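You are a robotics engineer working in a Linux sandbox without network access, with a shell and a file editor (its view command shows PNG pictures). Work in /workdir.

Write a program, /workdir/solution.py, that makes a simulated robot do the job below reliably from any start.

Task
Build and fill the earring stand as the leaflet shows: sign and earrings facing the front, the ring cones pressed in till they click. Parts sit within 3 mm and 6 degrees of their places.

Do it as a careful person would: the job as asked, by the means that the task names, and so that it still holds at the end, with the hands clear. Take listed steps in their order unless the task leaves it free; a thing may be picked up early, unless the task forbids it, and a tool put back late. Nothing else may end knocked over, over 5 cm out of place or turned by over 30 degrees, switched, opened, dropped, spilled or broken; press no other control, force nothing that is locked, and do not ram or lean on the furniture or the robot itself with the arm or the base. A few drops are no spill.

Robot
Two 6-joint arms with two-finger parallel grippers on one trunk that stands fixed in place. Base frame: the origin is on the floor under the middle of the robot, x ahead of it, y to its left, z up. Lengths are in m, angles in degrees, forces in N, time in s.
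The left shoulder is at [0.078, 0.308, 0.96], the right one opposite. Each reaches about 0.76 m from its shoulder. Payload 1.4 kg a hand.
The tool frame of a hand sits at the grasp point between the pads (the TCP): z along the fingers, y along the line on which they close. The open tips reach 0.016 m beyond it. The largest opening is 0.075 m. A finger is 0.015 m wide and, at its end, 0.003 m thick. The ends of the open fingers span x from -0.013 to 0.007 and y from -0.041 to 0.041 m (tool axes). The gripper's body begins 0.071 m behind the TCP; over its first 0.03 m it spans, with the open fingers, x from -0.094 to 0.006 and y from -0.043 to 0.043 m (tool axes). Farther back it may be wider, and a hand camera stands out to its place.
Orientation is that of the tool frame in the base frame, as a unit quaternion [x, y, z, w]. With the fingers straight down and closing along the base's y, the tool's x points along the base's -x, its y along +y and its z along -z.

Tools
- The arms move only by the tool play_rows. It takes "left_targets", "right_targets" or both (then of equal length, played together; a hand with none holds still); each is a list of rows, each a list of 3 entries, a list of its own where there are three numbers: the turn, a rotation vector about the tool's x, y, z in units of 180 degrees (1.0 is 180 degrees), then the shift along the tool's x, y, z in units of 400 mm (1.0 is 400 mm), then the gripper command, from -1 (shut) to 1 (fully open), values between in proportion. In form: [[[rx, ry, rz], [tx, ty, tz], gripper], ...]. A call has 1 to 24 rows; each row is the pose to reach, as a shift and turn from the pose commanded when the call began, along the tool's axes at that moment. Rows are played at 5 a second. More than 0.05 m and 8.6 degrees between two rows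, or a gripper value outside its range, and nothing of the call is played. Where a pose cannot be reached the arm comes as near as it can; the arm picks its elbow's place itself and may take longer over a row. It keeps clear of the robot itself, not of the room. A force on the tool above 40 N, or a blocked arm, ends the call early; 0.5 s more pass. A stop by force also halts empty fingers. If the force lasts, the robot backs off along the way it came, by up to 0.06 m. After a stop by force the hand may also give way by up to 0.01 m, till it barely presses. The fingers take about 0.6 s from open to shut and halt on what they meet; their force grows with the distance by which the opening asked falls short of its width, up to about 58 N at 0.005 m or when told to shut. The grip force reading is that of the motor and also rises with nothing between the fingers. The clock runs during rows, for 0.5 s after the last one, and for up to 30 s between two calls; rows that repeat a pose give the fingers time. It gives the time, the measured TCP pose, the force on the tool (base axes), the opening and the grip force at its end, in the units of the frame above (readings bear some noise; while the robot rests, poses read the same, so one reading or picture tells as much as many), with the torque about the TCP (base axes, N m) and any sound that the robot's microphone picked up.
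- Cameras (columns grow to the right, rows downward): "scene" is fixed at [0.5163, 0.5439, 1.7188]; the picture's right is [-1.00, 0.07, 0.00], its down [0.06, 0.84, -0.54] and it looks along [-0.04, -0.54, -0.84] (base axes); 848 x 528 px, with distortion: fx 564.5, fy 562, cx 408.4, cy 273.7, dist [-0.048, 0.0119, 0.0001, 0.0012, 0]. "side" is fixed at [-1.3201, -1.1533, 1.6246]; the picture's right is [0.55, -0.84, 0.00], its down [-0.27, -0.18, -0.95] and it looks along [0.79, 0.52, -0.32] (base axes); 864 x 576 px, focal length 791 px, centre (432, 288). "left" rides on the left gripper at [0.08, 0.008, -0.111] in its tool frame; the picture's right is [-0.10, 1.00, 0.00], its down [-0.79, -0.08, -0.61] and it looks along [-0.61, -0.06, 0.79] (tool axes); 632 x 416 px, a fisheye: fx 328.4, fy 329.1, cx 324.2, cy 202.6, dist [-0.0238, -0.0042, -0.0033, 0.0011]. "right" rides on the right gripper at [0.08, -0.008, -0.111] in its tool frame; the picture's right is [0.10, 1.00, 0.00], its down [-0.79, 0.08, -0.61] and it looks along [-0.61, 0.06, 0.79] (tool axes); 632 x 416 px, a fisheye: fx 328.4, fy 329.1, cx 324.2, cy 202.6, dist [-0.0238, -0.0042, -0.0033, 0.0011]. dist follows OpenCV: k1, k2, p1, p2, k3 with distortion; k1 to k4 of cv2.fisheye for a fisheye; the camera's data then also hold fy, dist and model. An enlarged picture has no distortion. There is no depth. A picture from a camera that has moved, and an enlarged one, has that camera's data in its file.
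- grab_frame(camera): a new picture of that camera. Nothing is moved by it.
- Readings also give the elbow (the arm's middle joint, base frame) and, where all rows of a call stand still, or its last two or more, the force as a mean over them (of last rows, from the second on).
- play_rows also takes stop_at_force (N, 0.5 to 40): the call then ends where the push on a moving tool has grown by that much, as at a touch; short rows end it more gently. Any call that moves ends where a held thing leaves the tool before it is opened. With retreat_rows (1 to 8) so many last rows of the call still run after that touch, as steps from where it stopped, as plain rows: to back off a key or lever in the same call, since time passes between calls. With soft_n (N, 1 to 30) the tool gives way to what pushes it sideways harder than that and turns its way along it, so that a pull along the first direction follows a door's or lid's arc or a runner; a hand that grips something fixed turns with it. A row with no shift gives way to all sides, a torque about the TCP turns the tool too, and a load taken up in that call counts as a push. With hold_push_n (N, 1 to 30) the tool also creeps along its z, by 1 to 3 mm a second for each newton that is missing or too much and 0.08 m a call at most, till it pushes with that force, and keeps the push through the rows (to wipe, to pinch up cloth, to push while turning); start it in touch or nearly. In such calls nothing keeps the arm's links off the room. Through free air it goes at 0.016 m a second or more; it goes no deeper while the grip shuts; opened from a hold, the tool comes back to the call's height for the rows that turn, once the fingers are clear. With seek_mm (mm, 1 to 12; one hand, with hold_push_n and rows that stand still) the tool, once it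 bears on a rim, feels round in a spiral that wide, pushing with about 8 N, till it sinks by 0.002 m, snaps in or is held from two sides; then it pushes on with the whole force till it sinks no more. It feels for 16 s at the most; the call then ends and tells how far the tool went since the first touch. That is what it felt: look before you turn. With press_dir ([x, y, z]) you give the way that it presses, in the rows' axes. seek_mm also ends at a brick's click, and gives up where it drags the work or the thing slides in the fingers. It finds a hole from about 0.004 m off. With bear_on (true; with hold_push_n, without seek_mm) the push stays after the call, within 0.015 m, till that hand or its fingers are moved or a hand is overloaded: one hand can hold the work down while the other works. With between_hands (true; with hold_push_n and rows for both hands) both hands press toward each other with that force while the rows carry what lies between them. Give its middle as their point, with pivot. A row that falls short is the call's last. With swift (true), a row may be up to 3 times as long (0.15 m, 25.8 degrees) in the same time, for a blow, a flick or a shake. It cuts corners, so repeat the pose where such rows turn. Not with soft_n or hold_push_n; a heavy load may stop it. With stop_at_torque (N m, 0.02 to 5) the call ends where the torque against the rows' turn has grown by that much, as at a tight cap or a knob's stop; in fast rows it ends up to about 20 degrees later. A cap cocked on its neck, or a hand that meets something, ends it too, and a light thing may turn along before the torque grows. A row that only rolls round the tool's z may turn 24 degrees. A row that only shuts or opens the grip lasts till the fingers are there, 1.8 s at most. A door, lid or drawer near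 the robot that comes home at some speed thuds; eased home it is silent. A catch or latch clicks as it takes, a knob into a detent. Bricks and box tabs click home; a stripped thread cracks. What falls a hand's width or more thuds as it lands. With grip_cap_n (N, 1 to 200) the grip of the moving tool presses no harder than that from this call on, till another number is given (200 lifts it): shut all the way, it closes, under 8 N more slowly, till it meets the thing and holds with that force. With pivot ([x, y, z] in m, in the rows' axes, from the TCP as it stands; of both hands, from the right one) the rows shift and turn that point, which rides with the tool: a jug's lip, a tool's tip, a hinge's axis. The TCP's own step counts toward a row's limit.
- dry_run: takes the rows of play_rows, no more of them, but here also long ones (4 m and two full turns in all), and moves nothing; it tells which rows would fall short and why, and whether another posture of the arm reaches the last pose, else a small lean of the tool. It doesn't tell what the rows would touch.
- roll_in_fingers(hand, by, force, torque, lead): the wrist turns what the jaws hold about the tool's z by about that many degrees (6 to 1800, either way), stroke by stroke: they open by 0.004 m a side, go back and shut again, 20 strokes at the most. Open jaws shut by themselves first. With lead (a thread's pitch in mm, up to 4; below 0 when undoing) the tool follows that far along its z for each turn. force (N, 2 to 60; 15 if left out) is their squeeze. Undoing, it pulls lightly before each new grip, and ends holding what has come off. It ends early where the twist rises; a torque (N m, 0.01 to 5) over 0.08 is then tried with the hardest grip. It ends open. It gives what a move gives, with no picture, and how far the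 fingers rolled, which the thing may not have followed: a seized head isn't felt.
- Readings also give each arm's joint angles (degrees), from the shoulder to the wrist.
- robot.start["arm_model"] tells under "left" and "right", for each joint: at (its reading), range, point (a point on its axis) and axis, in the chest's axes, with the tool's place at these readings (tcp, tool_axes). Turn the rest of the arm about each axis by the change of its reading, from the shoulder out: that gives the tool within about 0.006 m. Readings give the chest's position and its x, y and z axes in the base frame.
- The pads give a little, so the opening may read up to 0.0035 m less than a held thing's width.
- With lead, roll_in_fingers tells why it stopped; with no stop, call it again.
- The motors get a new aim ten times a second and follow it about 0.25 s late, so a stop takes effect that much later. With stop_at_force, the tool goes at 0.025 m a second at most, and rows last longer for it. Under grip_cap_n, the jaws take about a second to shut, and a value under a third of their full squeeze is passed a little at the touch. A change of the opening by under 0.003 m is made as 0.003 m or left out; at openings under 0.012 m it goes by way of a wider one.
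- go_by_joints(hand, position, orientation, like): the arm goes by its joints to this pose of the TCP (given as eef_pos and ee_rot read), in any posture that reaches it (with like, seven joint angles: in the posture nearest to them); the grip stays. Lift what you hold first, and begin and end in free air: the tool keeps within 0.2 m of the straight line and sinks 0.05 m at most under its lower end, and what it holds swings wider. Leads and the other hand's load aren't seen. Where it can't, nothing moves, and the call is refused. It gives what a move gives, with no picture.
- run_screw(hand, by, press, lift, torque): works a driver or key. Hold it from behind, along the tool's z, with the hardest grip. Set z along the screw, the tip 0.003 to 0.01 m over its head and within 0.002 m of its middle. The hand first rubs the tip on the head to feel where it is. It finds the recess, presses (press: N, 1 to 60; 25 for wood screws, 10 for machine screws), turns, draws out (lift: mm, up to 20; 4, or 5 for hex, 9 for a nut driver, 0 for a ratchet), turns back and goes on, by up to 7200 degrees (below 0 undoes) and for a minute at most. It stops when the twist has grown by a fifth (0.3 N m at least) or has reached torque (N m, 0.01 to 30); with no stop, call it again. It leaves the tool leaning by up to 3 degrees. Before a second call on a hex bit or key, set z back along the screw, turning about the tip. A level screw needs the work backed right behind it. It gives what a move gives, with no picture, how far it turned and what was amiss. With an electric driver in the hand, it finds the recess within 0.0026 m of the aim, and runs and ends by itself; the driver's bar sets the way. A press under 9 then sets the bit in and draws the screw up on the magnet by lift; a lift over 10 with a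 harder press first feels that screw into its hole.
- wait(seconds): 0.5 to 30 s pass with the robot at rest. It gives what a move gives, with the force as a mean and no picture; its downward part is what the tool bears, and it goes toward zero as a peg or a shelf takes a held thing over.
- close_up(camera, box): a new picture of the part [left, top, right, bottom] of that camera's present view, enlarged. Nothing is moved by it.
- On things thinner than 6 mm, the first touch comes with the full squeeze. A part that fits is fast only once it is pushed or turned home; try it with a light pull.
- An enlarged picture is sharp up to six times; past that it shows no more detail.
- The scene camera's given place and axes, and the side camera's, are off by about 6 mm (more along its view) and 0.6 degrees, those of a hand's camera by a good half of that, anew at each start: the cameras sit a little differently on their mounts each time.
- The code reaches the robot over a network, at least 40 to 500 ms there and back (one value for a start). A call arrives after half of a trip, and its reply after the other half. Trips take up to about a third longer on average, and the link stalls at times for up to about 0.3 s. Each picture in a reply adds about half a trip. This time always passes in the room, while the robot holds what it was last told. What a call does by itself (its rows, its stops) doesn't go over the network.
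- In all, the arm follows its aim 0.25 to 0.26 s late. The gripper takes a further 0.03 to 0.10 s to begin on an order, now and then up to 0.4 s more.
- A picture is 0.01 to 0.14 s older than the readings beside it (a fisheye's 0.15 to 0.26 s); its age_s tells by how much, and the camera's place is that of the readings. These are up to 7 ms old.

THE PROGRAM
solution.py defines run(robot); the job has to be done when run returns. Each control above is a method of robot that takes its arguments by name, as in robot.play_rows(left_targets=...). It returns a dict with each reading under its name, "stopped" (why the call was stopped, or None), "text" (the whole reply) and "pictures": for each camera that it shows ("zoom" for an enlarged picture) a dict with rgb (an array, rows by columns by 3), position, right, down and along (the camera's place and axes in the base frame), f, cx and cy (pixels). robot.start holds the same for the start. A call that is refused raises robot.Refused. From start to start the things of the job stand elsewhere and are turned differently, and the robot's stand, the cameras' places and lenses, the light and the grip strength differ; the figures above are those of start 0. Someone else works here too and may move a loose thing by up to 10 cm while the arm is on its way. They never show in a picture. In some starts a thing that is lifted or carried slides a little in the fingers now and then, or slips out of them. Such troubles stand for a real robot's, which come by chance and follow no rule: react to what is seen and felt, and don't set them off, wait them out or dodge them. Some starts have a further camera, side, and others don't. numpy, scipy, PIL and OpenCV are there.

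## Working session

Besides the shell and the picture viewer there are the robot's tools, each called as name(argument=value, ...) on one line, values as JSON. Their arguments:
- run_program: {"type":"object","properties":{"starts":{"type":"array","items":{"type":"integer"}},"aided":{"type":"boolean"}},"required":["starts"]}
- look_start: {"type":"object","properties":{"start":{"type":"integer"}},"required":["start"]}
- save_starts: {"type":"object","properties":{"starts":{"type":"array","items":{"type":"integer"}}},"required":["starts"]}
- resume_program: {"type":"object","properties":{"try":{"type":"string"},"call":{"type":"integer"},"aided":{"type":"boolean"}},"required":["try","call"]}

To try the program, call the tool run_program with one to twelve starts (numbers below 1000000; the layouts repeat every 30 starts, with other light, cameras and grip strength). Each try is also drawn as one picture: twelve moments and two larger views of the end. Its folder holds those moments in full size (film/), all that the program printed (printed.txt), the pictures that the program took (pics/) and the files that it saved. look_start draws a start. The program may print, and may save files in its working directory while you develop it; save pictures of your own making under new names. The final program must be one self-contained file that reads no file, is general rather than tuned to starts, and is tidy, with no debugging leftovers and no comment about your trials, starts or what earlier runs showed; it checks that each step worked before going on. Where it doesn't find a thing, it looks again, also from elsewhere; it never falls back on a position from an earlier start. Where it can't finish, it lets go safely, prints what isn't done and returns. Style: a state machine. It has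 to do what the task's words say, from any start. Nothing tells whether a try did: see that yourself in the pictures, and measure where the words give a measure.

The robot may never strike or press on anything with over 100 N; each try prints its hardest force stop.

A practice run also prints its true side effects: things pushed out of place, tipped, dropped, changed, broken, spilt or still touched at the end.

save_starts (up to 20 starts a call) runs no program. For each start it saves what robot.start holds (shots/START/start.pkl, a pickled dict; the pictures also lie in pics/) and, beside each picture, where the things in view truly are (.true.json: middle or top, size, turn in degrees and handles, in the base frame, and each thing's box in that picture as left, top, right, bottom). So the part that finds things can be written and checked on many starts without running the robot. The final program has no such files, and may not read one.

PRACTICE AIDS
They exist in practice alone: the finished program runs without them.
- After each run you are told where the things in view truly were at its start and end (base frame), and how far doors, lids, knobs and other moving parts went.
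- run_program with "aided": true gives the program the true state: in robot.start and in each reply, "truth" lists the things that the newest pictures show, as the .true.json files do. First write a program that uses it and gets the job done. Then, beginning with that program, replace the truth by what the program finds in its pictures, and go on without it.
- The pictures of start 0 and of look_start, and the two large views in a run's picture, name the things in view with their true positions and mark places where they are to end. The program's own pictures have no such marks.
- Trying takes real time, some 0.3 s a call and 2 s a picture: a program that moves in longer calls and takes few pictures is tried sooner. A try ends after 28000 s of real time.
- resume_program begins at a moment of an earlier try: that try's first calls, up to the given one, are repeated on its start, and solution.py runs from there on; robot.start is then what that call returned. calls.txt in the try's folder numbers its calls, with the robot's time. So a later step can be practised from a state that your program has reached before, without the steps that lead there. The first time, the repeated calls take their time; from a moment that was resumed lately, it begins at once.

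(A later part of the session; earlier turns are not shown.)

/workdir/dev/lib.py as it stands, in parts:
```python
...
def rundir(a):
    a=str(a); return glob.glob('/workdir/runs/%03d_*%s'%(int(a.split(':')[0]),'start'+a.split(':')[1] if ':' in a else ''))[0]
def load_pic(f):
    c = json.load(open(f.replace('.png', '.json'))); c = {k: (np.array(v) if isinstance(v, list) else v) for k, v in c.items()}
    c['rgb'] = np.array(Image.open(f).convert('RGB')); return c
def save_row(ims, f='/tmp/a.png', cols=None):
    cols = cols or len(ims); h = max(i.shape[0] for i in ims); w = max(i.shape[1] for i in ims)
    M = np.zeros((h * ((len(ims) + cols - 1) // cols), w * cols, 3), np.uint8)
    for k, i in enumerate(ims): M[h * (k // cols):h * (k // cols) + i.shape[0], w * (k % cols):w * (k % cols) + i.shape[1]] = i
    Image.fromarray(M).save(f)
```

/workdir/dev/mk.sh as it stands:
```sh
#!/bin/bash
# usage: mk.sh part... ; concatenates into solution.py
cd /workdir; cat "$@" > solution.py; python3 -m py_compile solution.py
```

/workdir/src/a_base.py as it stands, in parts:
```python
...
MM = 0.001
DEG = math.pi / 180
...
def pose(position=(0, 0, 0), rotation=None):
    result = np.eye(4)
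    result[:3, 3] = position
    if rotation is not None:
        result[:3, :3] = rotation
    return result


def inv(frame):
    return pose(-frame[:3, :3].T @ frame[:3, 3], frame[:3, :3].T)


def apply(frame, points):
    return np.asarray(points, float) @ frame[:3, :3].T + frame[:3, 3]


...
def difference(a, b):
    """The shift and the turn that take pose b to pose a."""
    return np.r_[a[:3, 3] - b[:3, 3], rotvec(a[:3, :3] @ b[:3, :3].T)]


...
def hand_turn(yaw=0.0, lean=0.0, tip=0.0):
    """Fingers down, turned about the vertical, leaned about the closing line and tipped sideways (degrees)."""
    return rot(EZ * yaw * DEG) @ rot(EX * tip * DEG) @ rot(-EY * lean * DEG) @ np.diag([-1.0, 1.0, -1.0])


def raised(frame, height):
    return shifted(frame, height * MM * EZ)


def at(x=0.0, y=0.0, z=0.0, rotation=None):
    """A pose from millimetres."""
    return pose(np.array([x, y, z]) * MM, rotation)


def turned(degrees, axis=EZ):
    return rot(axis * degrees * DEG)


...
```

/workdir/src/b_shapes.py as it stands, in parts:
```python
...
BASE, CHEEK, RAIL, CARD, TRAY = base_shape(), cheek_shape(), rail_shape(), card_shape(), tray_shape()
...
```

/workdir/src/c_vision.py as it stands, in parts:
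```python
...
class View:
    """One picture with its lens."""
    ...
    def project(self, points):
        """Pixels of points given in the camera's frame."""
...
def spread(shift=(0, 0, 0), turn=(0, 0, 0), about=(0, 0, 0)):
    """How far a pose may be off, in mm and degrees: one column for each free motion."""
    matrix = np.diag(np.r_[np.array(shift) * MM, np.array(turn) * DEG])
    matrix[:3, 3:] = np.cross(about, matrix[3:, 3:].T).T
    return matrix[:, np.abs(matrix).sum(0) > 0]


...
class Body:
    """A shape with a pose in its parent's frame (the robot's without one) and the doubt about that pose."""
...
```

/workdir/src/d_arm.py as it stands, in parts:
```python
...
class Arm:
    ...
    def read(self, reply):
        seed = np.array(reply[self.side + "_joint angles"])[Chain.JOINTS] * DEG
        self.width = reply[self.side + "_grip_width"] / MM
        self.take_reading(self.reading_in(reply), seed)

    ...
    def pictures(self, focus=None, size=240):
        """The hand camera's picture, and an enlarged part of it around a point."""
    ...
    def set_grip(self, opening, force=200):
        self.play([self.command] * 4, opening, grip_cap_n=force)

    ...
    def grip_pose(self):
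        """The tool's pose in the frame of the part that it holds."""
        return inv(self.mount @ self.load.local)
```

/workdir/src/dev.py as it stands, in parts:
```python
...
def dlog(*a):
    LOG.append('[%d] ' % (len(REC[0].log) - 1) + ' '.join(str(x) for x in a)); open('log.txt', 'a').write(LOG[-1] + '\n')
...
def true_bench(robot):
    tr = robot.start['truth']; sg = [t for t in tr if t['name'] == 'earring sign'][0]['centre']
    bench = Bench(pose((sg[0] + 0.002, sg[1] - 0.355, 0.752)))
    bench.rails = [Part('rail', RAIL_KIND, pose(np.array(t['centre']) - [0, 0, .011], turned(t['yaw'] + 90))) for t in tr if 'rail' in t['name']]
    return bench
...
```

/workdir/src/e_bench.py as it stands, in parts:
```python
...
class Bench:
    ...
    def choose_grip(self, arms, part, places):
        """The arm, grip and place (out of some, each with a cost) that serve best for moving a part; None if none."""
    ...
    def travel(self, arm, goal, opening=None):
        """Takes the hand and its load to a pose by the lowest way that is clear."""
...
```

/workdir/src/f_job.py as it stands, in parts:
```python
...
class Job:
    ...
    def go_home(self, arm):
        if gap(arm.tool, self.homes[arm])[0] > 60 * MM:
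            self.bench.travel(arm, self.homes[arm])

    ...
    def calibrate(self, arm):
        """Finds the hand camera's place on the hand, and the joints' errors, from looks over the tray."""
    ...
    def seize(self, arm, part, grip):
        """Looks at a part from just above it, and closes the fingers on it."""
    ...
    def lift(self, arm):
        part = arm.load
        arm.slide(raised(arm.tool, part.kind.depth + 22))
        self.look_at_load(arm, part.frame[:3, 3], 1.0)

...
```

```bash
cd /workdir; cat src/e_bench.py src/f_job.py
```

```text
# ---------------------------------------------------------------- the parts and the bench


class Kind:
    """A sort of part: how it is gripped (mm, N), and how deep it goes into its seat (mm)."""

    def __init__(self, shape, width, room, force, hover, depth, grips, yaws=(0,)):
        self.shape, self.width, self.opening, self.force = shape, width, width + 2 * room, force
        self.hover, self.depth, self.yaws = hover, depth, yaws
        self.grips = [(cost, at(*place, hand_turn(yaw, lean))) for cost, place, yaw, lean in grips]


BASE_KIND = Kind(BASE, 23.7, 1.7, 200, 16, 0, [(abs(lean - 25) / 10, (x, side * 113.15, 8), 0, lean)
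                                              for side in (-1, 1) for x in (-10,) for lean in (25, 35, 45)])
CHEEK_KIND = Kind(CHEEK, 6, 9, 200, 40, TAB_DEPTH, [(abs(lean - 42) / 10 + abs(x - 64) / 10, (x, 0, 36), 0, lean)
                                                    for x in (56, 64, 72) for lean in (42, 50, 58)])
RAIL_KIND = Kind(RAIL, 16, 6, 200, 32, STEP_NOTCH + RAIL_NOTCH,
                 [(abs(lean - 20) / 10 + abs(y) / 15, (0, y, 21), yaw, lean) for yaw in (-90, 90)
                  for y in (0, -20, 20, -40, 40) for lean in (5, 20, 30, 40)], (0, 180))
SIGN_KIND = Kind(SIGN, 5, 8, 200, 36, FORK_DEPTH + SIGN_NOTCH, [(abs(lean - 30) / 10 + y / 15, (0, y, 36), -90, lean)
                                                                for y in (0, 15, 30) for lean in (20, 30, 40, 50)])
CARD_KIND = Kind(CARD, 44, 4.5, 15, 34, CARD_DEPTH, [(abs(lean - 42) / 10, (-4, 0, 47), 0, lean) for lean in (42, 50)])
CONE_KIND = Kind(CONE, 26, 5, 200, 40, PEG, [(abs(lean - 15) / 10 + abs(yaw) / 60, (0, 0, 20), yaw, lean)
                                             for yaw in range(-60, 61, 20) for lean in (15, 25, 35, 45)],
                 (0, 30, -30, 60, -60))

RESTING = spread((1.0, 1.0, 0.3), (0.4, 0.4, 0.5))
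SEATED = spread((0.25, 0.25, 0.2), (0.3, 0.2, 0.15))
IN_HAND = spread((1.2, 0.5, 1.2), (0.7, 1.4, 0.7))


class Part(Body):
    def __init__(self, name, kind, local, parent=None):
        super().__init__(kind.shape, local, parent)
        self.name, self.kind = name, kind

    def rest_on(self, parent):
        frame = self.frame
        self.parent = parent
        self.local = frame if parent is None else inv(parent.frame) @ frame


class Bench:
    """What is known of the things on the table, and the looks and moves that depend on it."""

    def __init__(self, kit):
        self.tray = Body(TRAY, kit)
        self.table = Body(TABLE, np.eye(4), self.tray)
        self.base = Part("base", BASE_KIND, kit @ at(z=BASE_HEIGHT))
        self.cheeks = [Part("cheek", CHEEK_KIND, kit @ at(-59, y, HOLDER_HEIGHT)) for y in (190, 245)]
        self.cones = [Part("ring cone", CONE_KIND, kit @ at(x, 300, HOLDER_HEIGHT)) for x in (-22, 48)]
        self.sign = Part("sign", SIGN_KIND, kit @ at(-2, 355, 3.5, turned(90)))
        self.cards = [Part("card", CARD_KIND, kit @ at(x, y, HOLDER_HEIGHT - CARD_DEPTH))
                      for x in STRIPS_X for y in STRIPS_Y]
        self.rails = []

    @property
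    def bodies(self):
        return [self.tray, self.base, self.sign] + self.cheeks + self.cones + self.cards + self.rails

    def clearance(self, points, without=None, limit=25.0):
        """How near (mm) the points come to anything on the table."""
        return min(body.shape.distance(apply(inv(body.frame), points), limit * MM)
                   for body in self.bodies + [self.table] if body is not without) / MM

    @staticmethod
    def hand_points(opening, load=None, grip=None):
        points = [PALM_POINTS, finger_points(round(opening))]
        return np.concatenate(points + ([] if load is None else [apply(inv(grip), load.shape.points)]))

    def room_for(self, arm, part, tool):
        """By how many mm or degrees the open hand is clear of things and of its joints' ends, at a pose and over it."""
        room = min(arm.posture(raised(tool, height))[1] - 3 for height in (0, part.kind.hover))
        points = self.hand_points(part.kind.opening)
        for height in (0, 15, 30, 45):
            if room > 0:
                room = min(room, self.clearance(apply(raised(tool, height), points), part) + 2 * (height == 0))
        return room

    def choose_grip(self, arms, part, places):
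        """The arm, grip and place (out of some, each with a cost) that serve best for moving a part; None if none."""
        options = [(cost + extra + abs(yaw) % 180 / 90, arm, yaw, grip, place) for extra, place in places
                   for arm in arms for yaw in part.kind.yaws for cost, grip in part.kind.grips]
        best, rooms = (math.inf, None), {}

        def room(arm, tool):
            key = arm, tool.round(6).tobytes()
            if key not in rooms:
                rooms[key] = self.room_for(arm, part, tool)
            return rooms[key]

        for cost, arm, yaw, grip, place in sorted(options, key=lambda option: option[0]):
            if cost >= best[0]:
                break
            least = part.shape.distance(apply(grip, PALM_POINTS), 25 * MM) / MM
            for tool in (place @ grip, part.frame @ at(rotation=turned(yaw)) @ grip):
                least = min(least, room(arm, tool)) if least > 1 else least
            if least > 1:
                best = min(best, (cost + max(0, 20 / least - 3), (arm, yaw, grip, place)), key=lambda pair: pair[0])
        if best[1] is None:
            return None
        arm, yaw, grip, place = best[1]
        part.local = part.local @ at(rotation=turned(yaw))
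        return arm, grip, place

    def route(self, arm, start, goal, top, back):
        """Joint readings along a way that rises to a height, draws back, crosses over and comes down."""
        ends = []
        for tool in (start, goal):
            rise = max(0.0, top - tool[2, 3]) / MM
            frames = [raised(tool, height) for height in np.linspace(0, rise, int(rise / 30) + 2)]
            ends.append(frames + [shifted(frames[-1], -back * MM * EX)])
        low, high = arm.chain.limits + np.array([[2.0], [-2.0]]) * DEG
        corners = np.clip([arm.angles] + [arm.posture(tool)[0] for tool in ends[0][1:] + ends[1][::-1]], low, high)
        frames = [arm.chain.forward(angles) for angles in corners]
        lengths = np.cumsum([0] + [(gap(a, b) / (MM, DEG / 5)).max() + 1e-6 for a, b in zip(frames, frames[1:])])
        marks = lengths[-1] * (1 - np.cos(np.linspace(0, math.pi, int(lengths[-1] / 22) + 4))) / 2
        return np.column_stack([np.interp(marks, lengths, joint) for joint in corners.T])

    def travel(self, arm, goal, opening=None):
        """Takes the hand and its load to a pose by the lowest way that is clear."""
        start = arm.tool
        points = self.hand_points(max(arm.opening, opening or 0), arm.load, arm.load and arm.grip_pose())
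        at_ends = [self.clearance(apply(tool, points), arm.load) for tool in (start, goal)]
        lowest, best = min(start[2, 3], goal[2, 3]), (-math.inf, None)
        for lift, back in ((0, 0), (40, 0), (80, 0), (120, 0), (160, 0), (60, 90), (200, 0), (130, 90), (250, 0), (220, 90)):
            path, spare = self.route(arm, start, goal, lowest + lift * MM, back), 0.0
            for angles in np.concatenate([path, (path[1:] + path[:-1]) / 2]):
                tool = arm.chain.forward(angles + arm.offset(angles))
                wanted = min(22, *(room - 2 + gap(tool, end)[0] / MM / 8 for room, end in zip(at_ends, (start, goal))))
                spare = min(spare, self.clearance(apply(tool, points), arm.load) - wanted)
                if spare < best[0]:
                    break
            best = max(best, (spare, path), key=lambda pair: pair[0])
            if spare >= 0:
                break
        arm.play(best[1][1:] + arm.slack, opening)

    def look(self, arm, focus, doubts=None, size=240):
        """Fits the hand camera's place, and the given bodies' within their doubts, to new pictures.

        Returns the bodies that the pictures do not bear out."""
        doubts = doubts or {}
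        views = arm.pictures(focus, size)
        screen = hand_screen(inv(arm.mount), arm.width)
        camera_doubt, best = arm.camera_doubt(), None
        for scale in (1, 3):
            arm.camera.doubt = camera_doubt * min(scale, 2)
            for body in self.bodies:
                body.doubt = doubts.get(body, spread()) * scale
            fit = Fit(views, arm.camera, self.bodies, screen, starts=1500 * scale)
            worst = min([fit.agreement()[0]] + [fit.agreement(body)[0] for body in doubts if fit.agreement(body)[1] > 12])
            if best is None or worst > best[0] + 0.08:
                best = worst, fit, fit.state
            fit.undo()
            if worst > 0.45:
                break
        _, fit, state = best
        fit.place(state)
        self.fit = fit
        if fit.agreement()[0] < 0.3:
            fit.undo()
            raise Trouble("the hand camera's picture does not match the bench")
        arm.learn()
        return [body for body in doubts if fit.agreement(body)[0] < 0.3 and fit.agreement(body)[1] > 12]


# ---------------------------------------------------------------- the job


class Job:
    def __init__(self, robot):
        self.robot = robot
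        self.arms = [Arm(robot, side) for side in ("left", "right")]
        self.homes = {arm: at(190, side * 450, 1000, hand_turn(0, 10)) for arm, side in zip(self.arms, (1, -1))}
        self.bench = None

    def go_home(self, arm):
        if gap(arm.tool, self.homes[arm])[0] > 60 * MM:
            self.bench.travel(arm, self.homes[arm])

    def make_way_for(self, arm):
        for other in self.arms:
            if other is not arm:
                self.go_home(other)

    def calibrate(self, arm):
        """Finds the hand camera's place on the hand, and the joints' errors, from looks over the tray."""
        self.make_way_for(arm)
        side = 1 if arm.side == "left" else -1
        middle = self.bench.tray.frame[:3, 3]
        for y, yaw in ((side * 0.20, -side * 10), (side * 0.08, -side * 25)):
            tool = pose((min(middle[0] - 0.16, 0.33), middle[1] / 2 + y, 0.95), hand_turn(yaw, 25))
            self.bench.travel(arm, tool, 75)
            if not len(arm.sights):
                arm.find_mount(arm.pictures() + [View(self.robot.start["pictures"][arm.side])])
            self.bench.look(arm, None)

    def seize(self, arm, part, grip):
        """Looks at a part from just above it, and closes the fingers on it."""
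        bench, kind = self.bench, part.kind
        self.make_way_for(arm)
        bench.travel(arm, raised(part.frame @ grip, kind.hover + 12), kind.opening)
        for attempt in range(4):
            aimed = raised(part.frame @ grip, kind.hover + 12 * (attempt == 0))
            if attempt:
                arm.land(aimed)
            if bench.look(arm, (part.frame @ grip)[:3, 3], {part: RESTING}):
                raise Trouble(f"the {part.name} is not where it was")
            arm.correct(aimed)
            distance, angle = gap(arm.tool, raised(part.frame @ grip, kind.hover))
            if attempt and distance < 2 * MM and angle < 1.2 * DEG:
                break
        arm.slide(part.frame @ grip)
        arm.set_grip(0, kind.force)
        if abs(arm.width - kind.width + 1) > 3.5:
            raise Trouble(f"the fingers did not close on the {part.name}")
        arm.hold(part, grip)
        arm.relax()

    def look_at_load(self, arm, focus, scale, doubts=None):
        part = arm.load
        doubts = {part: scale * carried(IN_HAND, inv(arm.grip_pose())), **(doubts or {})}
        if part in self.bench.look(arm, focus, doubts):
            raise Trouble(f"the {part.name} is not seen in the hand")

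    def lift(self, arm):
        part = arm.load
        arm.slide(raised(arm.tool, part.kind.depth + 22))
        self.look_at_load(arm, part.frame[:3, 3], 1.0)

    def release(self, arm, support):
        part = arm.load
        arm.relax()
        part.rest_on(support)
        arm.load = None
        arm.set_grip(part.kind.opening)
        arm.slide(raised(arm.tool, part.kind.hover), 6)

    def drag_base(self, arm, grip, place):
        """Draws the base over the tray; the soft arm is steered by how far it falls short."""
        start, slack = arm.tool, arm.slack
        count = int(gap(start, place @ grip)[0] / (15 * MM)) + 1
        for share in np.minimum(np.arange(1, count + 3) / count, 1):
            aimed = blend(start, place @ grip, share)
            arm.play(np.linspace(arm.command, arm.drive(aimed), 5)[1:])
            arm.correct(aimed, 0.6)
        arm.slack = slack
        self.release(arm, None)
        self.bench.look(arm, None, {self.bench.base: spread((4, 4, 0), (0, 0, 2))})

    def insert(self, arm, seat, supports, point):
        """Lines the held part up over its seat and tries it, again and again, till it goes in."""
        part, depth = arm.load, arm.load.kind.depth
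        self.bench.travel(arm, raised(seat() @ arm.grip_pose(), depth + 25))
        height, tries = 25, 0
        while height:
            aimed = raised(seat() @ arm.grip_pose(), depth + height)
            if tries:
                arm.land(aimed)
            self.look_at_load(arm, apply(seat(), point), 0.4, supports)
            arm.correct(aimed, 1.0 if tries < 2 else 0.6)
            error = difference(part.frame, raised(seat(), depth + height))
            self.note("rehearse", height, error)
            tries += 1
            near = np.abs(error[:2]).max() < 1.0 * MM and np.abs(error[3:]).max() < 0.6 * DEG
            height = 0 if tries > 1 and near or tries > 4 else 4
        for tries in range(12):
            aimed = raised(seat() @ arm.grip_pose(), depth)
            arm.land(aimed, beyond=7)
            self.note("tap", tries, difference(part.frame, raised(seat(), depth)))
            if part.frame[2, 3] < seat()[2, 3] + (depth - 3) * MM:
                break
            self.look_at_load(arm, apply(seat(), point), 0.4, supports)
            self.note("  blocked", tries, difference(part.frame, raised(seat(), depth)))
            arm.correct(aimed, 0.6, apply(part.frame, point))
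        else:
            raise Trouble(f"the {part.name} does not go in")
        arm.play([arm.drive(raised(aimed, -z)) for z in np.linspace(7, depth + 10, 10)])
        self.look_at_load(arm, apply(seat(), point), 0.4, supports)
        self.note("pressed", 0, difference(part.frame, seat()))

    def note(self, what, number, error):
        print("  ", what, number, (error[:3] / MM).round(2), (error[3:] / DEG).round(2))
```

```bash
cd /workdir; cat src/dev.py dev/e7.py dev/e8.py dev/lib.py dev/show.py dev/calls.py; ls runs/014_start4 | head -30; ls runs/014_start4/pics | tail -20
```

```text
import pickle, time, traceback
from PIL import Image
np.set_printoptions(precision=2, suppress=True, linewidth=200)
class Rec:
    """Development wrapper: logs every call and reply."""
    def __init__(self, robot):
        self._r = robot; self.start = robot.start; self.Refused = robot.Refused
        self.log = [('start', {}, self._slim(robot.start))]
    def _slim(self, r):
        d = {k: v for k, v in r.items() if k != 'pictures'}
        d['pictures'] = {c: {k: v for k, v in p.items() if k != 'rgb'} for c, p in r.get('pictures', {}).items()}
        return d
    def __getattr__(self, name):
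        f = getattr(self._r, name)
        def g(**kw):
            r = f(**kw)
            self.log.append((name, kw, self._slim(r)))
            return r
        return g
    def save(self):
        pickle.dump(self.log, open('log.pkl', 'wb'))
LOG = []; LOOKS = [0]; REC = [None]
def dlog(*a):
    LOG.append('[%d] ' % (len(REC[0].log) - 1) + ' '.join(str(x) for x in a)); open('log.txt', 'a').write(LOG[-1] + '\n')
def draw_fit(fit, scale=1.0):
    out = []; k = 0
    for m in fit.marks:
        im = np.clip(255 * (m.view.rgb / 255) ** 0.7, 0, 255).astype(np.uint8)
        n = len(m.edge); w = fit.weight[0][k:k + n]; p = m.pixels + m.normal * (fit.target[0] - fit.miss)[k:k + n, None]; k += n
        for q, ww in zip(p, w):
            cv2.circle(im, tuple((q * 16).astype(int).tolist()), 16, (0, 255, 0) if ww > 0.25 else (255, 0, 255), -1, cv2.LINE_AA, 4)
        out.append(im)
    h = max(i.shape[0] for i in out)
    return np.hstack([np.pad(i, ((0, h - i.shape[0]), (0, 0), (0, 0))) for i in out])
_look = Bench.look
def look(self, arm, focus, doubts=None, *a, **kw):
    before = arm.tool; t = time.process_time(); was = {b: b.local for b in doubts or {}}
    try: return _look(self, arm, focus, doubts, *a, **kw)
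    finally:
        LOOKS[0] += 1; f = self.fit; e = difference(arm.tool, before)
        Image.fromarray(draw_fit(f)).save('look%03d.jpg' % LOOKS[0], quality=88)
        dlog('     look%03d' % LOOKS[0], arm.side[0], '%.2f/%d' % f.agreement(), 'cam %.1f %.1f' % tuple(gap(arm.tool, before) / (MM, DEG)),
             ' '.join('%s %.2f/%d moved %.1f %.1f' % (getattr(b, 'name', 'tray'), *f.agreement(b), *(gap(b.local, was[b]) / (MM, DEG))) for b in was), '%.1fs' % (time.process_time() - t))
Bench.look = look
Job.note = lambda self, what, number, error: dlog('  ', what, number, (error[:3] / MM), (error[3:] / DEG))
def true_bench(robot):
    tr = robot.start['truth']; sg = [t for t in tr if t['name'] == 'earring sign'][0]['centre']
    bench = Bench(pose((sg[0] + 0.002, sg[1] - 0.355, 0.752)))
    bench.rails = [Part('rail', RAIL_KIND, pose(np.array(t['centre']) - [0, 0, .011], turned(t['yaw'] + 90))) for t in tr if 'rail' in t['name']]
    return bench
def run(robot):
    robot = REC[0] = Rec(robot)
    try: experiment(robot)
    except Exception: dlog(traceback.format_exc()); print(traceback.format_exc()[-600:])
    robot.save()
def experiment(robot):
    job=Job(robot); b=job.bench=true_bench(robot)
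    for arm in job.arms[::-1]: job.calibrate(arm); dlog('mount',difference(arm.mount,arm.built_mount)/([MM]*3+[DEG]*3))
    for cheek,side in zip(b.cheeks,(-1,1)):
        seat=lambda: b.base.frame@at(CHEEK_X,side*CHEEK_Y)
        arm,grip,_=b.choose_grip(job.arms,cheek,[(0,seat())]); dlog('cheek',arm.side,grip[:3,3]/MM,grip[:3,2])
        job.seize(arm,cheek,grip); dlog('width',arm.width); job.lift(arm)
        job.insert(arm,seat,{b.base:RESTING*.4},np.array([25,0,-TAB_DEPTH])*MM); job.release(arm,b.base)
        b.look(arm,cheek.frame[:3,3],{cheek:RESTING,b.base:RESTING*.4}); job.note('final',0,difference(cheek.frame,seat()))
    def span(x,z):
        r,l=(apply(c.frame,np.array([x,0,z])*MM) for c in b.cheeks); y=(l-r)/np.linalg.norm(l-r); xx=np.cross(y,b.base.frame[:3,2]); xx/=np.linalg.norm(xx)
        return pose((l+r)/2,np.column_stack([xx,y,np.cross(xx,y)]))
    for rail,(x,z) in zip(b.rails,STEPS[::-1]):
        seat=lambda: span(x,z-STEP_NOTCH-RAIL_NOTCH)
        arm,grip,_=b.choose_grip(job.arms,rail,[(0,seat())]); dlog('rail',arm.side,grip[:3,3]/MM,grip[:3,2])
        job.seize(arm,rail,grip); dlog('width',arm.width); job.lift(arm)
        job.insert(arm,seat,{b.base:RESTING*.4,**{c:SEATED for c in b.cheeks}},np.zeros(3)); job.release(arm,b.base)
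        b.look(arm,rail.frame[:3,3],{rail:RESTING,b.base:RESTING*.4}); job.note('final',0,difference(rail.frame,seat()))
def ramp(a,b,n): return list(np.linspace(a,b,n+1)[1:])
def experiment(robot):
    job=Job(robot); b=job.bench=true_bench(robot); rng=np.random.default_rng(0)
    job.calibrate(job.arms[0])
    cheek=b.cheeks[0]; seat=lambda: b.base.frame@at(CHEEK_X,CHEEK_Y)
    arm,grip,_=b.choose_grip(job.arms[:1],cheek,[(0,seat())])
    job.seize(arm,cheek,grip); job.lift(arm)
    R=job.arms[1]; b.travel(arm,at(430,40,860)@arm.grip_pose()); b.travel(R,at(490,-50,850,hand_turn(75,45))); R.find_mount(R.pictures())
    v=R.pictures(apply(cheek.frame,np.array([.065,0,0])),330); pickle.dump((cheek.frame,R.camera.frame),open('side.pkl','wb')); job.go_home(R)
    b.travel(arm,raised(seat()@arm.grip_pose(),40)); sup={b.base:RESTING*.4}
    def err(p): return apply(inv(seat()),apply(cheek.frame,p))/MM-p/MM-[0,0,14]
    def rep(t,p): return '%s %s %s'%(t,err(p).round(1),(rotvec(inv(seat())@cheek.frame)/DEG).round(1))
    for trial in range(14):
        mode='seek' if trial>=10 else 'sweep'; sy=(-1)**trial
        p=np.array([105,3*sy,-14])*MM
        R1=turned(4,EY)@turned(-6*sy,EX) if mode=='sweep' else np.eye(3); off=np.array([-4,-2.5*sy,14])*MM if mode=='sweep' else np.r_[rng.normal(0,.7,2),14]*MM
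        start=lambda: seat()@pose(p+off,R1)@pose(-p)@arm.grip_pose()
        for h in (10,5):
            arm.land(raised(start(),h)); job.look_at_load(arm,apply(seat(),p),0.4,sup); arm.correct(raised(start(),h),0.8)
        arm.land(start(),beyond=2); out=[rep('land',p)]; N=np.array([0,0,-2.5]); S=seat()[:3,:3]
        if mode=='sweep':
            arm.push(p,ramp(0*N,N,2)+ramp(N,N+sy*4.5*EY,10)+[N+sy*4.5*EY]*2,S@R1); out.append(rep('y',p))
            arm.push(p,ramp(N,N+4.5*EX,10)+[N+4.5*EX]*2,S@turned(4,EY)); out.append(rep('x',p))
            arm.push(p,ramp(N+3*EX,N*1.5+EX,6)+[N*2]*4,S); out.append(rep('down',p))
        else:
            r=robot.play_rows(left_targets=[[[0,0,0],[0,0,0],-1]]*4,hold_push_n=6,seek_mm=5,press_dir=(arm.tool[:3,:3].T@-EZ).tolist()); arm.read(r); out.append(rep('seek',p)); out.append(r['text'][:300]); arm.command=arm.angles+arm.slack
        job.look_at_load(arm,apply(seat(),p),0.6,{b.base:RESTING}); out.append(rep('seen',p)); dlog('T',trial,' | '.join(out))
        arm.relax(); arm.slide(raised(arm.tool,25))
for f in open('/workdir/dev/core').read().split(): exec(open('/workdir/'+f).read())
import pickle,sys,glob,json,os,time
from PIL import Image
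np.set_printoptions(precision=2,suppress=True,linewidth=220)
def reading(r,s): return pose(r[s+'_eef_pos'],Rotation.from_quat(r[s+'_ee_rot']).as_matrix())
def rundir(a):
    a=str(a); return glob.glob('/workdir/runs/%03d_*%s'%(int(a.split(':')[0]),'start'+a.split(':')[1] if ':' in a else ''))[0]
def load_pic(f):
    c = json.load(open(f.replace('.png', '.json'))); c = {k: (np.array(v) if isinstance(v, list) else v) for k, v in c.items()}
    c['rgb'] = np.array(Image.open(f).convert('RGB')); return c
def save_row(ims, f='/tmp/a.png', cols=None):
    cols = cols or len(ims); h = max(i.shape[0] for i in ims); w = max(i.shape[1] for i in ims)
    M = np.zeros((h * ((len(ims) + cols - 1) // cols), w * cols, 3), np.uint8)
    for k, i in enumerate(ims): M[h * (k // cols):h * (k // cols) + i.shape[0], w * (k % cols):w * (k % cols) + i.shape[1]] = i
    Image.fromarray(M).save(f)
import sys,glob
from PIL import Image
d=glob.glob('/workdir/runs/%03d_*%s'%(int(sys.argv[1].split(':')[0]),'start'+sys.argv[1].split(':')[1] if ':' in sys.argv[1] else ''))[0]
sc=float(sys.argv[2]); ims=[Image.open(f'{d}/look{int(n):03d}.jpg') for n in sys.argv[3:]]
ims=[i.resize((int(i.width*sc),int(i.height*sc)),Image.LANCZOS) for i in ims]
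w=max(i.width for i in ims);h=max(i.height for i in ims); cols=max(1,1600//w)
M=Image.new('RGB',(w*min(cols,len(ims)),h*((len(ims)+cols-1)//cols)))
for k,i in enumerate(ims): M.paste(i,(w*(k%cols),h*(k//cols)))
M.save('/tmp/a.png')
exec(open('/workdir/dev/lib.py').read())
log=pickle.load(open(rundir(sys.argv[1])+'/log.pkl','rb')); a,b=int(sys.argv[2]),int(sys.argv[3]); st=log[0][2]
cmd={s:reading(st,s) for s in ('left','right')}
for i,(n,kw,r) in enumerate(log):
    for s in cmd:
        if n=='play_rows' and s+'_targets' in kw:
            row=kw[s+'_targets'][-1]; cmd[s]=cmd[s]@pose(np.array(row[1])*.4,rot(np.array(row[0])*math.pi))
            if a<=i<=b: print(i,s[0],len(kw[s+'_targets']),'read',reading(r,s)[:3,3]/MM,'cmd-read',difference(cmd[s],reading(r,s))/([MM]*3+[DEG]*3),'F',r[s+'_contact_force'],'w %.1f'%(r[s+'_grip_width']*1000),r['stopped'] or '',[l for l in r['text'].split('\n') if 'sound' in l.lower() or 'reach' in l or 'heard' in l] or '')
            if r['stopped']: cmd[s]=reading(r,s)
calls.txt
film
film.png
log.pkl
log.txt
look001.jpg
look002.jpg
look003.jpg
look004.jpg
look005.jpg
look006.jpg
look007.jpg
look008.jpg
look009.jpg
look010.jpg
look011.jpg
look012.jpg
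look013.jpg
look014.jpg
look015.jpg
look016.jpg
look017.jpg
look018.jpg
look019.jpg
look020.jpg
look021.jpg
look022.jpg
look023.jpg
look024.jpg
look025.jpg
243_left.json
243_left.png
244_zoom.json
244_zoom.png
248_left.json
248_left.png
249_zoom.json
249_zoom.png
253_left.json
253_left.png
254_zoom.json
254_zoom.png
256_left.json
256_left.png
257_zoom.json
257_zoom.png
261_left.json
261_left.png
262_zoom.json
262_zoom.png
```

View /workdir/runs/014_start4/pics/034_zoom.png

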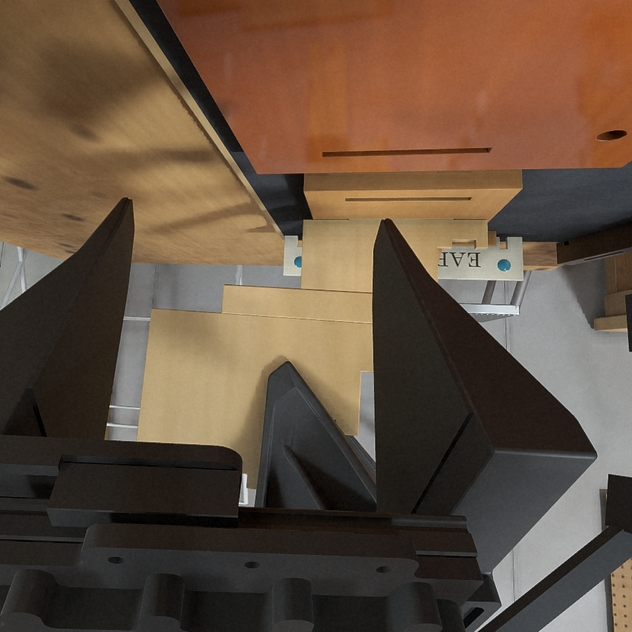

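View /workdir/start0/pics/000_scene.png

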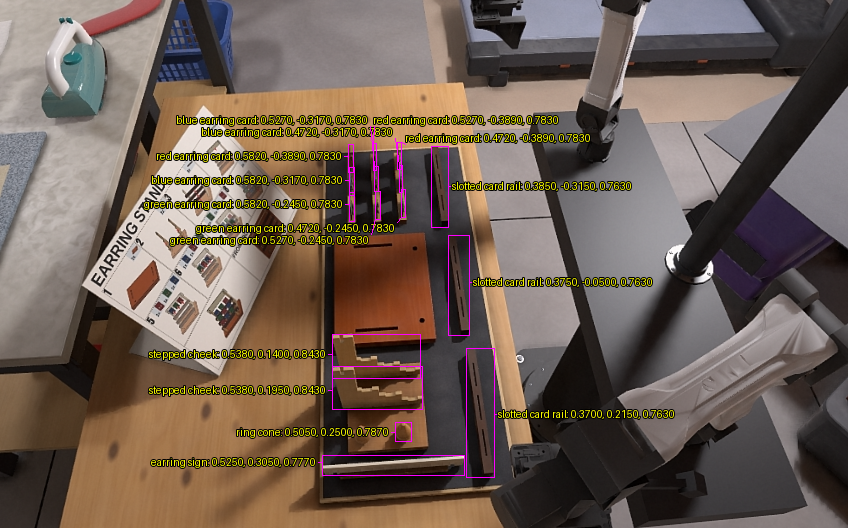

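```bash
cd /workdir; cat > /tmp/t.py <<'E'
exec(open('/workdir/dev/lib.py').read())
d=rundir(14)
cf,camf=pickle.load(open(d+'/side.pkl','rb'))
vs=[View(load_pic(d+'/pics/033_right.png')),View(load_pic(d+'/pics/034_zoom.png'))]
class V:pass
ims=[]
for v in vs:
    cam=Body(None,camf,doubt=spread((8,8,8),(2,2,2)))
    ch=Body(CHEEK,cf)
    # rectify onto the cheek's -y face
    xs=np.arange(-30,170,0.2); zs=np.arange(80,-40,-0.2)
    P=np.stack(np.broadcast_arrays(xs[None,:],-2.9,zs[:,None]),-1)*MM
    px=v.project(apply(inv(camf)@cf,P.reshape(-1,3))).reshape(len(zs),len(xs),2)
    im=cv2.remap(v.rgb,px.astype(np.float32),None,cv2.INTER_CUBIC).clip(0,255).astype(np.uint8)
    for x in range(-20,170,10): cv2.line(im,(int((x+30)*5),560),(int((x+30)*5),600),(255,0,0),1); cv2.putText(im,str(x),(int((x+30)*5)-10,555),0,0.35,(255,0,0),1)
    for z in range(-30,80,10): cv2.line(im,(0,int((80-z)*5)),(30,int((80-z)*5)),(255,0,0),1); cv2.putText(im,str(z),(32,int((80-z)*5)+3),0,0.35,(255,0,0),1)
    ims.append(im)
save_row(ims[1:],cols=1)
E
python3 /tmp/t.py
```

```text
(no output)
```

View /tmp/a.png

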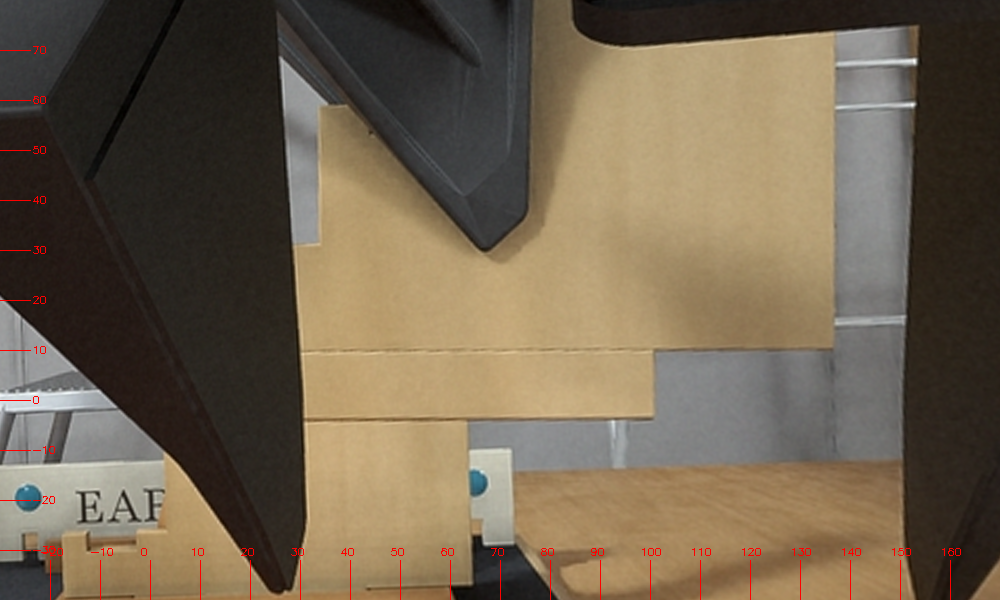

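```bash
cd /workdir; cat > dev/e9.py <<'E'
def experiment(robot):
    job=Job(robot); b=job.bench=true_bench(robot); L,R=job.arms; out=[]
    job.calibrate(R); job.calibrate(L)
    def shot(arm,other,part,point,yaws,name):
        s=1 if arm is L else -1
        spot=np.array([400,s*70,960])*MM
        for k,yaw in enumerate(yaws):
            b.travel(arm,pose(spot,turned(yaw))@pose(-point)@arm.grip_pose())
            if k==0: b.travel(other,pose(spot+turned(s*75)@np.array([-.075,0,.026]),hand_turn(s*75,65)))
            v=other.pictures(apply(part.frame,point),200); out.append((name,part.frame,other.camera.frame,len(REC[0].log)-1))
            pickle.dump(out,open('side.pkl','wb'))
        job.go_home(other)
    for name,part,arm,other,point,yaws in (('cone',b.cones[0],L,R,(0,0,0),(0,)),('card',b.cards[2],R,L,(0,0,15),(-15,15,-50)),('cheek',b.cheeks[0],L,R,(65,0,0),(-10,)),('sign',b.sign,L,R,(0,-90,0),(90,))):
        try:
            got=b.choose_grip([arm],part,[(0,raised(part.frame,10))]); _,grip,_=got; dlog(name,grip[:3,3]/MM,grip[:3,2])
            job.seize(arm,part,grip); dlog('width',arm.width); job.lift(arm); dlog('grip',difference(arm.grip_pose(),grip)/([MM]*3+[DEG]*3))
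            shot(arm,other,part,np.array(point)*MM,yaws,name)
            s=1 if arm is L else -1
            b.travel(arm,pose((.30,s*.53,.80),hand_turn(s*30,30)))
        except Exception: dlog(traceback.format_exc())
        arm.load=None; part.parent=None; part.local=at(0,0,0); arm.set_grip(70); job.go_home(arm)
E
dev/mk.sh $(cat dev/core) src/dev.py dev/e9.py
```

```text
(no output)
```

run_program(starts=[4], aided=true)

```text
start 4: the program ran to its end; ended at 306 s after 120 calls; force stops 0; side effects: none; picture: runs/015_start4/film.png
truly, at the start (base frame, m): stepped cheek middle [0.438, 0.14, 0.843], turned -90.0 degrees; stepped cheek middle [0.438, 0.195, 0.843], turned -90.0 degrees; slotted card rail middle [0.225, 0.243, 0.763], turned 74.0 degrees; slotted card rail middle [0.275, -0.05, 0.763], turned -90.0 degrees; slotted card rail middle [0.279, -0.337, 0.763], turned 85.0 degrees; earring sign middle [0.425, 0.305, 0.777], turned 0.0 degrees; red earring card middle [0.372, -0.389, 0.783], turned -90.0 degrees; blue earring card middle [0.372, -0.317, 0.783], turned -90.0 degrees; green earring card middle [0.372, -0.245, 0.783], turned -90.0 degrees; green earring card middle [0.427, -0.245, 0.783], turned -90.0 degrees; red earring card middle [0.427, -0.389, 0.783], turned -90.0 degrees; blue earring card middle [0.427, -0.317, 0.783], turned -90.0 degrees; blue earring card middle [0.482, -0.317, 0.783], turned -90.0 degrees; green earring card middle [0.482, -0.245, 0.783], turned -90.0 degrees; red earring card middle [0.482, -0.389, 0.783], turned -90.0 degrees; ring cone middle [0.405, 0.25, 0.787], turned -90.0 degrees
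truly, at the end (base frame, m): stepped cheek middle [0.383, 0.487, 0.743], turned -19.0 degrees; stepped cheek middle [0.438, 0.195, 0.843], turned -90.0 degrees; slotted card rail middle [0.225, 0.243, 0.763], turned 74.0 degrees; slotted card rail middle [0.275, -0.05, 0.763], turned -90.0 degrees; slotted card rail middle [0.279, -0.337, 0.763], turned 85.0 degrees; earring sign middle [0.314, 0.513, 0.748], turned 30.0 degrees; red earring card middle [0.372, -0.389, 0.783], turned -90.0 degrees; blue earring card middle [0.372, -0.317, 0.783], turned -90.0 degrees; green earring card middle [0.363, -0.536, 0.743], turned -114.0 degrees; green earring card middle [0.427, -0.245, 0.783], turned -90.0 degrees; red earring card middle [0.427, -0.389, 0.783], turned -90.0 degrees; blue earring card middle [0.427, -0.317, 0.783], turned -90.0 degrees; blue earring card middle [0.482, -0.317, 0.783], turned -90.0 degrees; green earring card middle [0.482, -0.245, 0.783], turned -90.0 degrees; red earring card middle [0.482, -0.389, 0.783], turned -90.0 degrees; ring cone middle [0.25, 0.52, 0.751], turned -131.0 degrees
```

```bash
cd /workdir; cat runs/015_start4/log.txt; cat > /tmp/t.py <<'E'
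exec(open('/workdir/dev/lib.py').read())
d=rundir(15)
ims=[]
for name,pf,cf,n in pickle.load(open(d+'/side.pkl','rb')):
    ims.append(np.array(Image.open(glob.glob(d+'/pics/%03d_zoom.png'%n)[0]).convert('RGB').resize((520,520)))[::-1,::-1]); print(name,n)
save_row(ims,cols=3)
E
python3 /tmp/t.py
```

```text
[4]      look001 r 0.74/766 cam 6.2 2.5  0.2s
[6]      look002 r 0.76/650 cam 4.2 0.1  0.1s
[10]      look003 l 0.73/776 cam 5.6 4.0  0.2s
[12]      look004 l 0.72/804 cam 2.3 0.5  0.2s
[12] cone [ 0.  0. 20.] [ 0.26  0.   -0.97]
[15]      look005 l 0.74/1190 cam 6.1 0.3 ring cone 0.66/60 moved 0.4 0.2 0.3s
[18]      look006 l 0.74/1090 cam 0.5 0.1 ring cone 0.69/70 moved 0.1 0.1 0.2s
[21]      look007 l 0.73/1107 cam 0.2 0.1 ring cone 0.68/68 moved 0.1 0.1 0.2s
[24] width 24.299999999999997
[27]      look008 l 0.73/1032 cam 0.8 0.1 ring cone 0.72/58 moved 0.4 0.4 0.2s
[27] grip [ 0.3  -0.02  0.1   0.05 -0.38 -0.04]
[37] card [-4.  0. 47.] [ 0.67  0.   -0.74]
[40]      look009 r 0.74/1050 cam 3.6 0.3 card 0.86/81 moved 0.3 0.1 0.3s
[43]      look010 r 0.73/998 cam 1.5 0.2 card 0.89/85 moved 0.1 0.1 0.3s
[46]      look011 r 0.72/1005 cam 0.9 0.1 card 0.88/88 moved 0.1 0.1 0.3s
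[49] width 43.6
[52]      look012 r 0.74/1051 cam 0.9 0.1 card 0.90/113 moved 1.6 0.2 0.3s
[52] grip [ 0.72 -0.04  1.44 -0.17 -0.04 -0.01]
[69] cheek [64.  0. 36.] [ 0.67  0.   -0.74]
[72]      look013 l 0.69/1080 cam 2.0 0.3 cheek 0.69/322 moved 0.1 0.2 0.3s
[75]      look014 l 0.69/1065 cam 1.3 0.3 cheek 0.71/329 moved 0.1 0.1 0.3s
[78]      look015 l 0.68/1069 cam 1.3 0.2 cheek 0.70/331 moved 0.2 0.1 0.3s
[81] width 5.3
[84]      look016 l 0.68/938 cam 1.2 0.2 cheek 0.65/212 moved 1.9 0.9 0.3s
[84] grip [-1.4   0.28 -0.94 -0.36  0.78 -0.16]
[94] sign [ 0.  0. 36.] [ 0.   -0.5  -0.87]
[97]      look017 l 0.76/1120 cam 1.2 0.4 sign 0.85/227 moved 0.6 0.8 0.3s
[100]      look018 l 0.75/1084 cam 0.5 0.1 sign 0.84/239 moved 0.1 0.1 0.3s
[103]      look019 l 0.75/1097 cam 0.9 0.2 sign 0.84/240 moved 0.1 0.0 0.3s
[106] width 4.0
[109]      look020 l 0.75/896 cam 1.2 0.2 sign 0.89/122 moved 0.4 0.7 0.3s
[109] grip [ 0.25 -0.   -0.34 -0.06  0.68 -0.23]Traceback (most recent call last):
  File "/tmp/t.py", line 5, in <module>
    ims.append(np.array(Image.open(glob.glob(d+'/pics/%03d_zoom.png'%n)[0]).convert('RGB').resize((520,520)))[::-1,::-1]); print(name,n)
                                   ~~~~~~~~~~~~~~~~~~~~~~~~~~~~~~~~~~~~^^^
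IndexError: list index out of range
```

View /tmp/a.png

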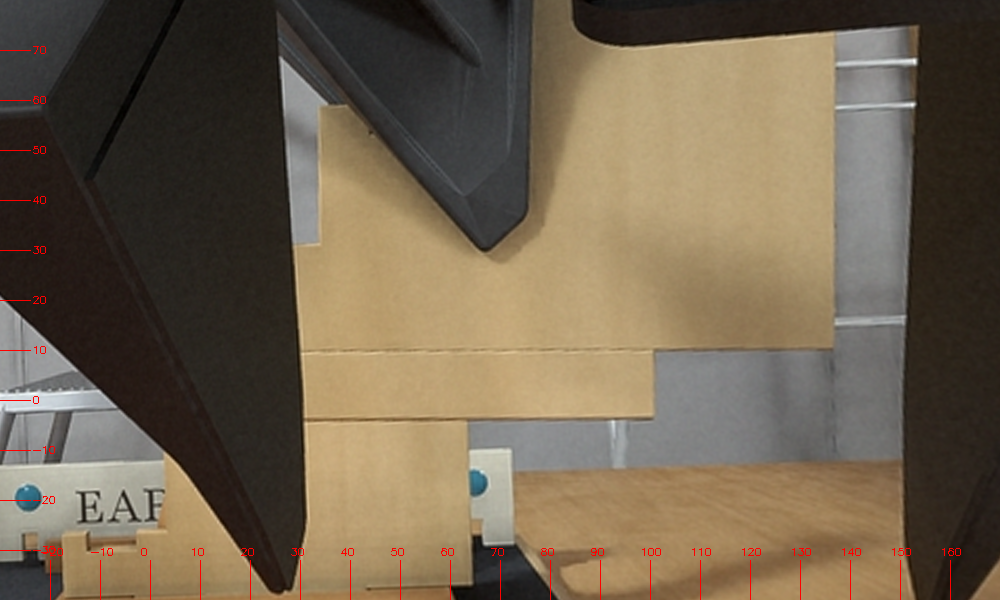

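```bash
cd /workdir; cat > /tmp/t.py <<'E'
exec(open('/workdir/dev/lib.py').read())
d=rundir(15)
ims=[]
fs=sorted(glob.glob(d+'/pics/*_zoom.png')); print([f[-12:-9] for f in fs])
for name,pf,cf,n in pickle.load(open(d+'/side.pkl','rb')):
    print(name,n)
E
python3 /tmp/t.py; sed -n 28,36p runs/015_start4/calls.txt | cut -c1-150; ls runs/015_start4/pics | tr '\n' ' '
```

```text
['020', '024', '028', '035', '042', '054', '059', '063', '070', '077', '080', '084', '096', '099', '103', '110', '116', '126', '129', '133', '139', '146']
cone 31
card 57
card 60
card 63
cheek 89
sign 115
28 66.6 s play_rows
29 72.5 s play_rows
30 73.0 s grab_frame
31 73.7 s close_up
32 79.7 s play_rows
33 81.0 s play_rows
34 87.2 s play_rows
35 89.5 s play_rows
36 91.7 s play_rows
000_left.json 000_left.png 000_right.json 000_right.png 000_scene.json 000_scene.png 000_side.json 000_side.png 004_right.json 004_right.png 005_right.json 005_right.png 008_right.json 008_right.png 012_left.json 012_left.png 013_left.json 013_left.png 016_left.json 016_left.png 019_left.json 019_left.png 020_zoom.json 020_zoom.png 023_left.json 023_left.png 024_zoom.json 024_zoom.png 027_left.json 027_left.png 028_zoom.json 028_zoom.png 034_left.json 034_left.png 035_zoom.json 035_zoom.png 041_right.json 041_right.png 042_zoom.json 042_zoom.png 053_right.json 053_right.png 054_zoom.json 054_zoom.png 058_right.json 058_right.png 059_zoom.json 059_zoom.png 062_right.json 062_right.png 063_zoom.json 063_zoom.png 069_right.json 069_right.png 070_zoom.json 070_zoom.png 076_left.json 076_left.png 077_zoom.json 077_zoom.png 079_left.json 079_left.png 080_zoom.json 080_zoom.png 083_left.json 083_left.png 084_zoom.json 084_zoom.png 095_left.json 095_left.png 096_zoom.json 096_zoom.png 098_left.json 098_left.png 099_zoom.json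 099_zoom.png 102_left.json 102_left.png 103_zoom.json 103_zoom.png 109_left.json 109_left.png 110_zoom.json 110_zoom.png 115_right.json 115_right.png 116_zoom.json 116_zoom.png 125_left.json 125_left.png 126_zoom.json 126_zoom.png 128_left.json 128_left.png 129_zoom.json 129_zoom.png 132_left.json 132_left.png 133_zoom.json 133_zoom.png 138_left.json 138_left.png 139_zoom.json 139_zoom.png 145_right.json 145_right.png 146_zoom.json 146_zoom.png 
```

```bash
cd /workdir; cat > /tmp/t.py <<'E'
exec(open('/workdir/dev/lib.py').read())
d=rundir(15)
ims=[np.array(Image.open(d+'/pics/%03d_zoom.png'%n).convert('RGB').resize((520,520)))[::-1,::-1] for n in (42,77,80,84,116,146)]
save_row(ims,cols=3)
E
python3 /tmp/t.py
```

```text
(no output)
```

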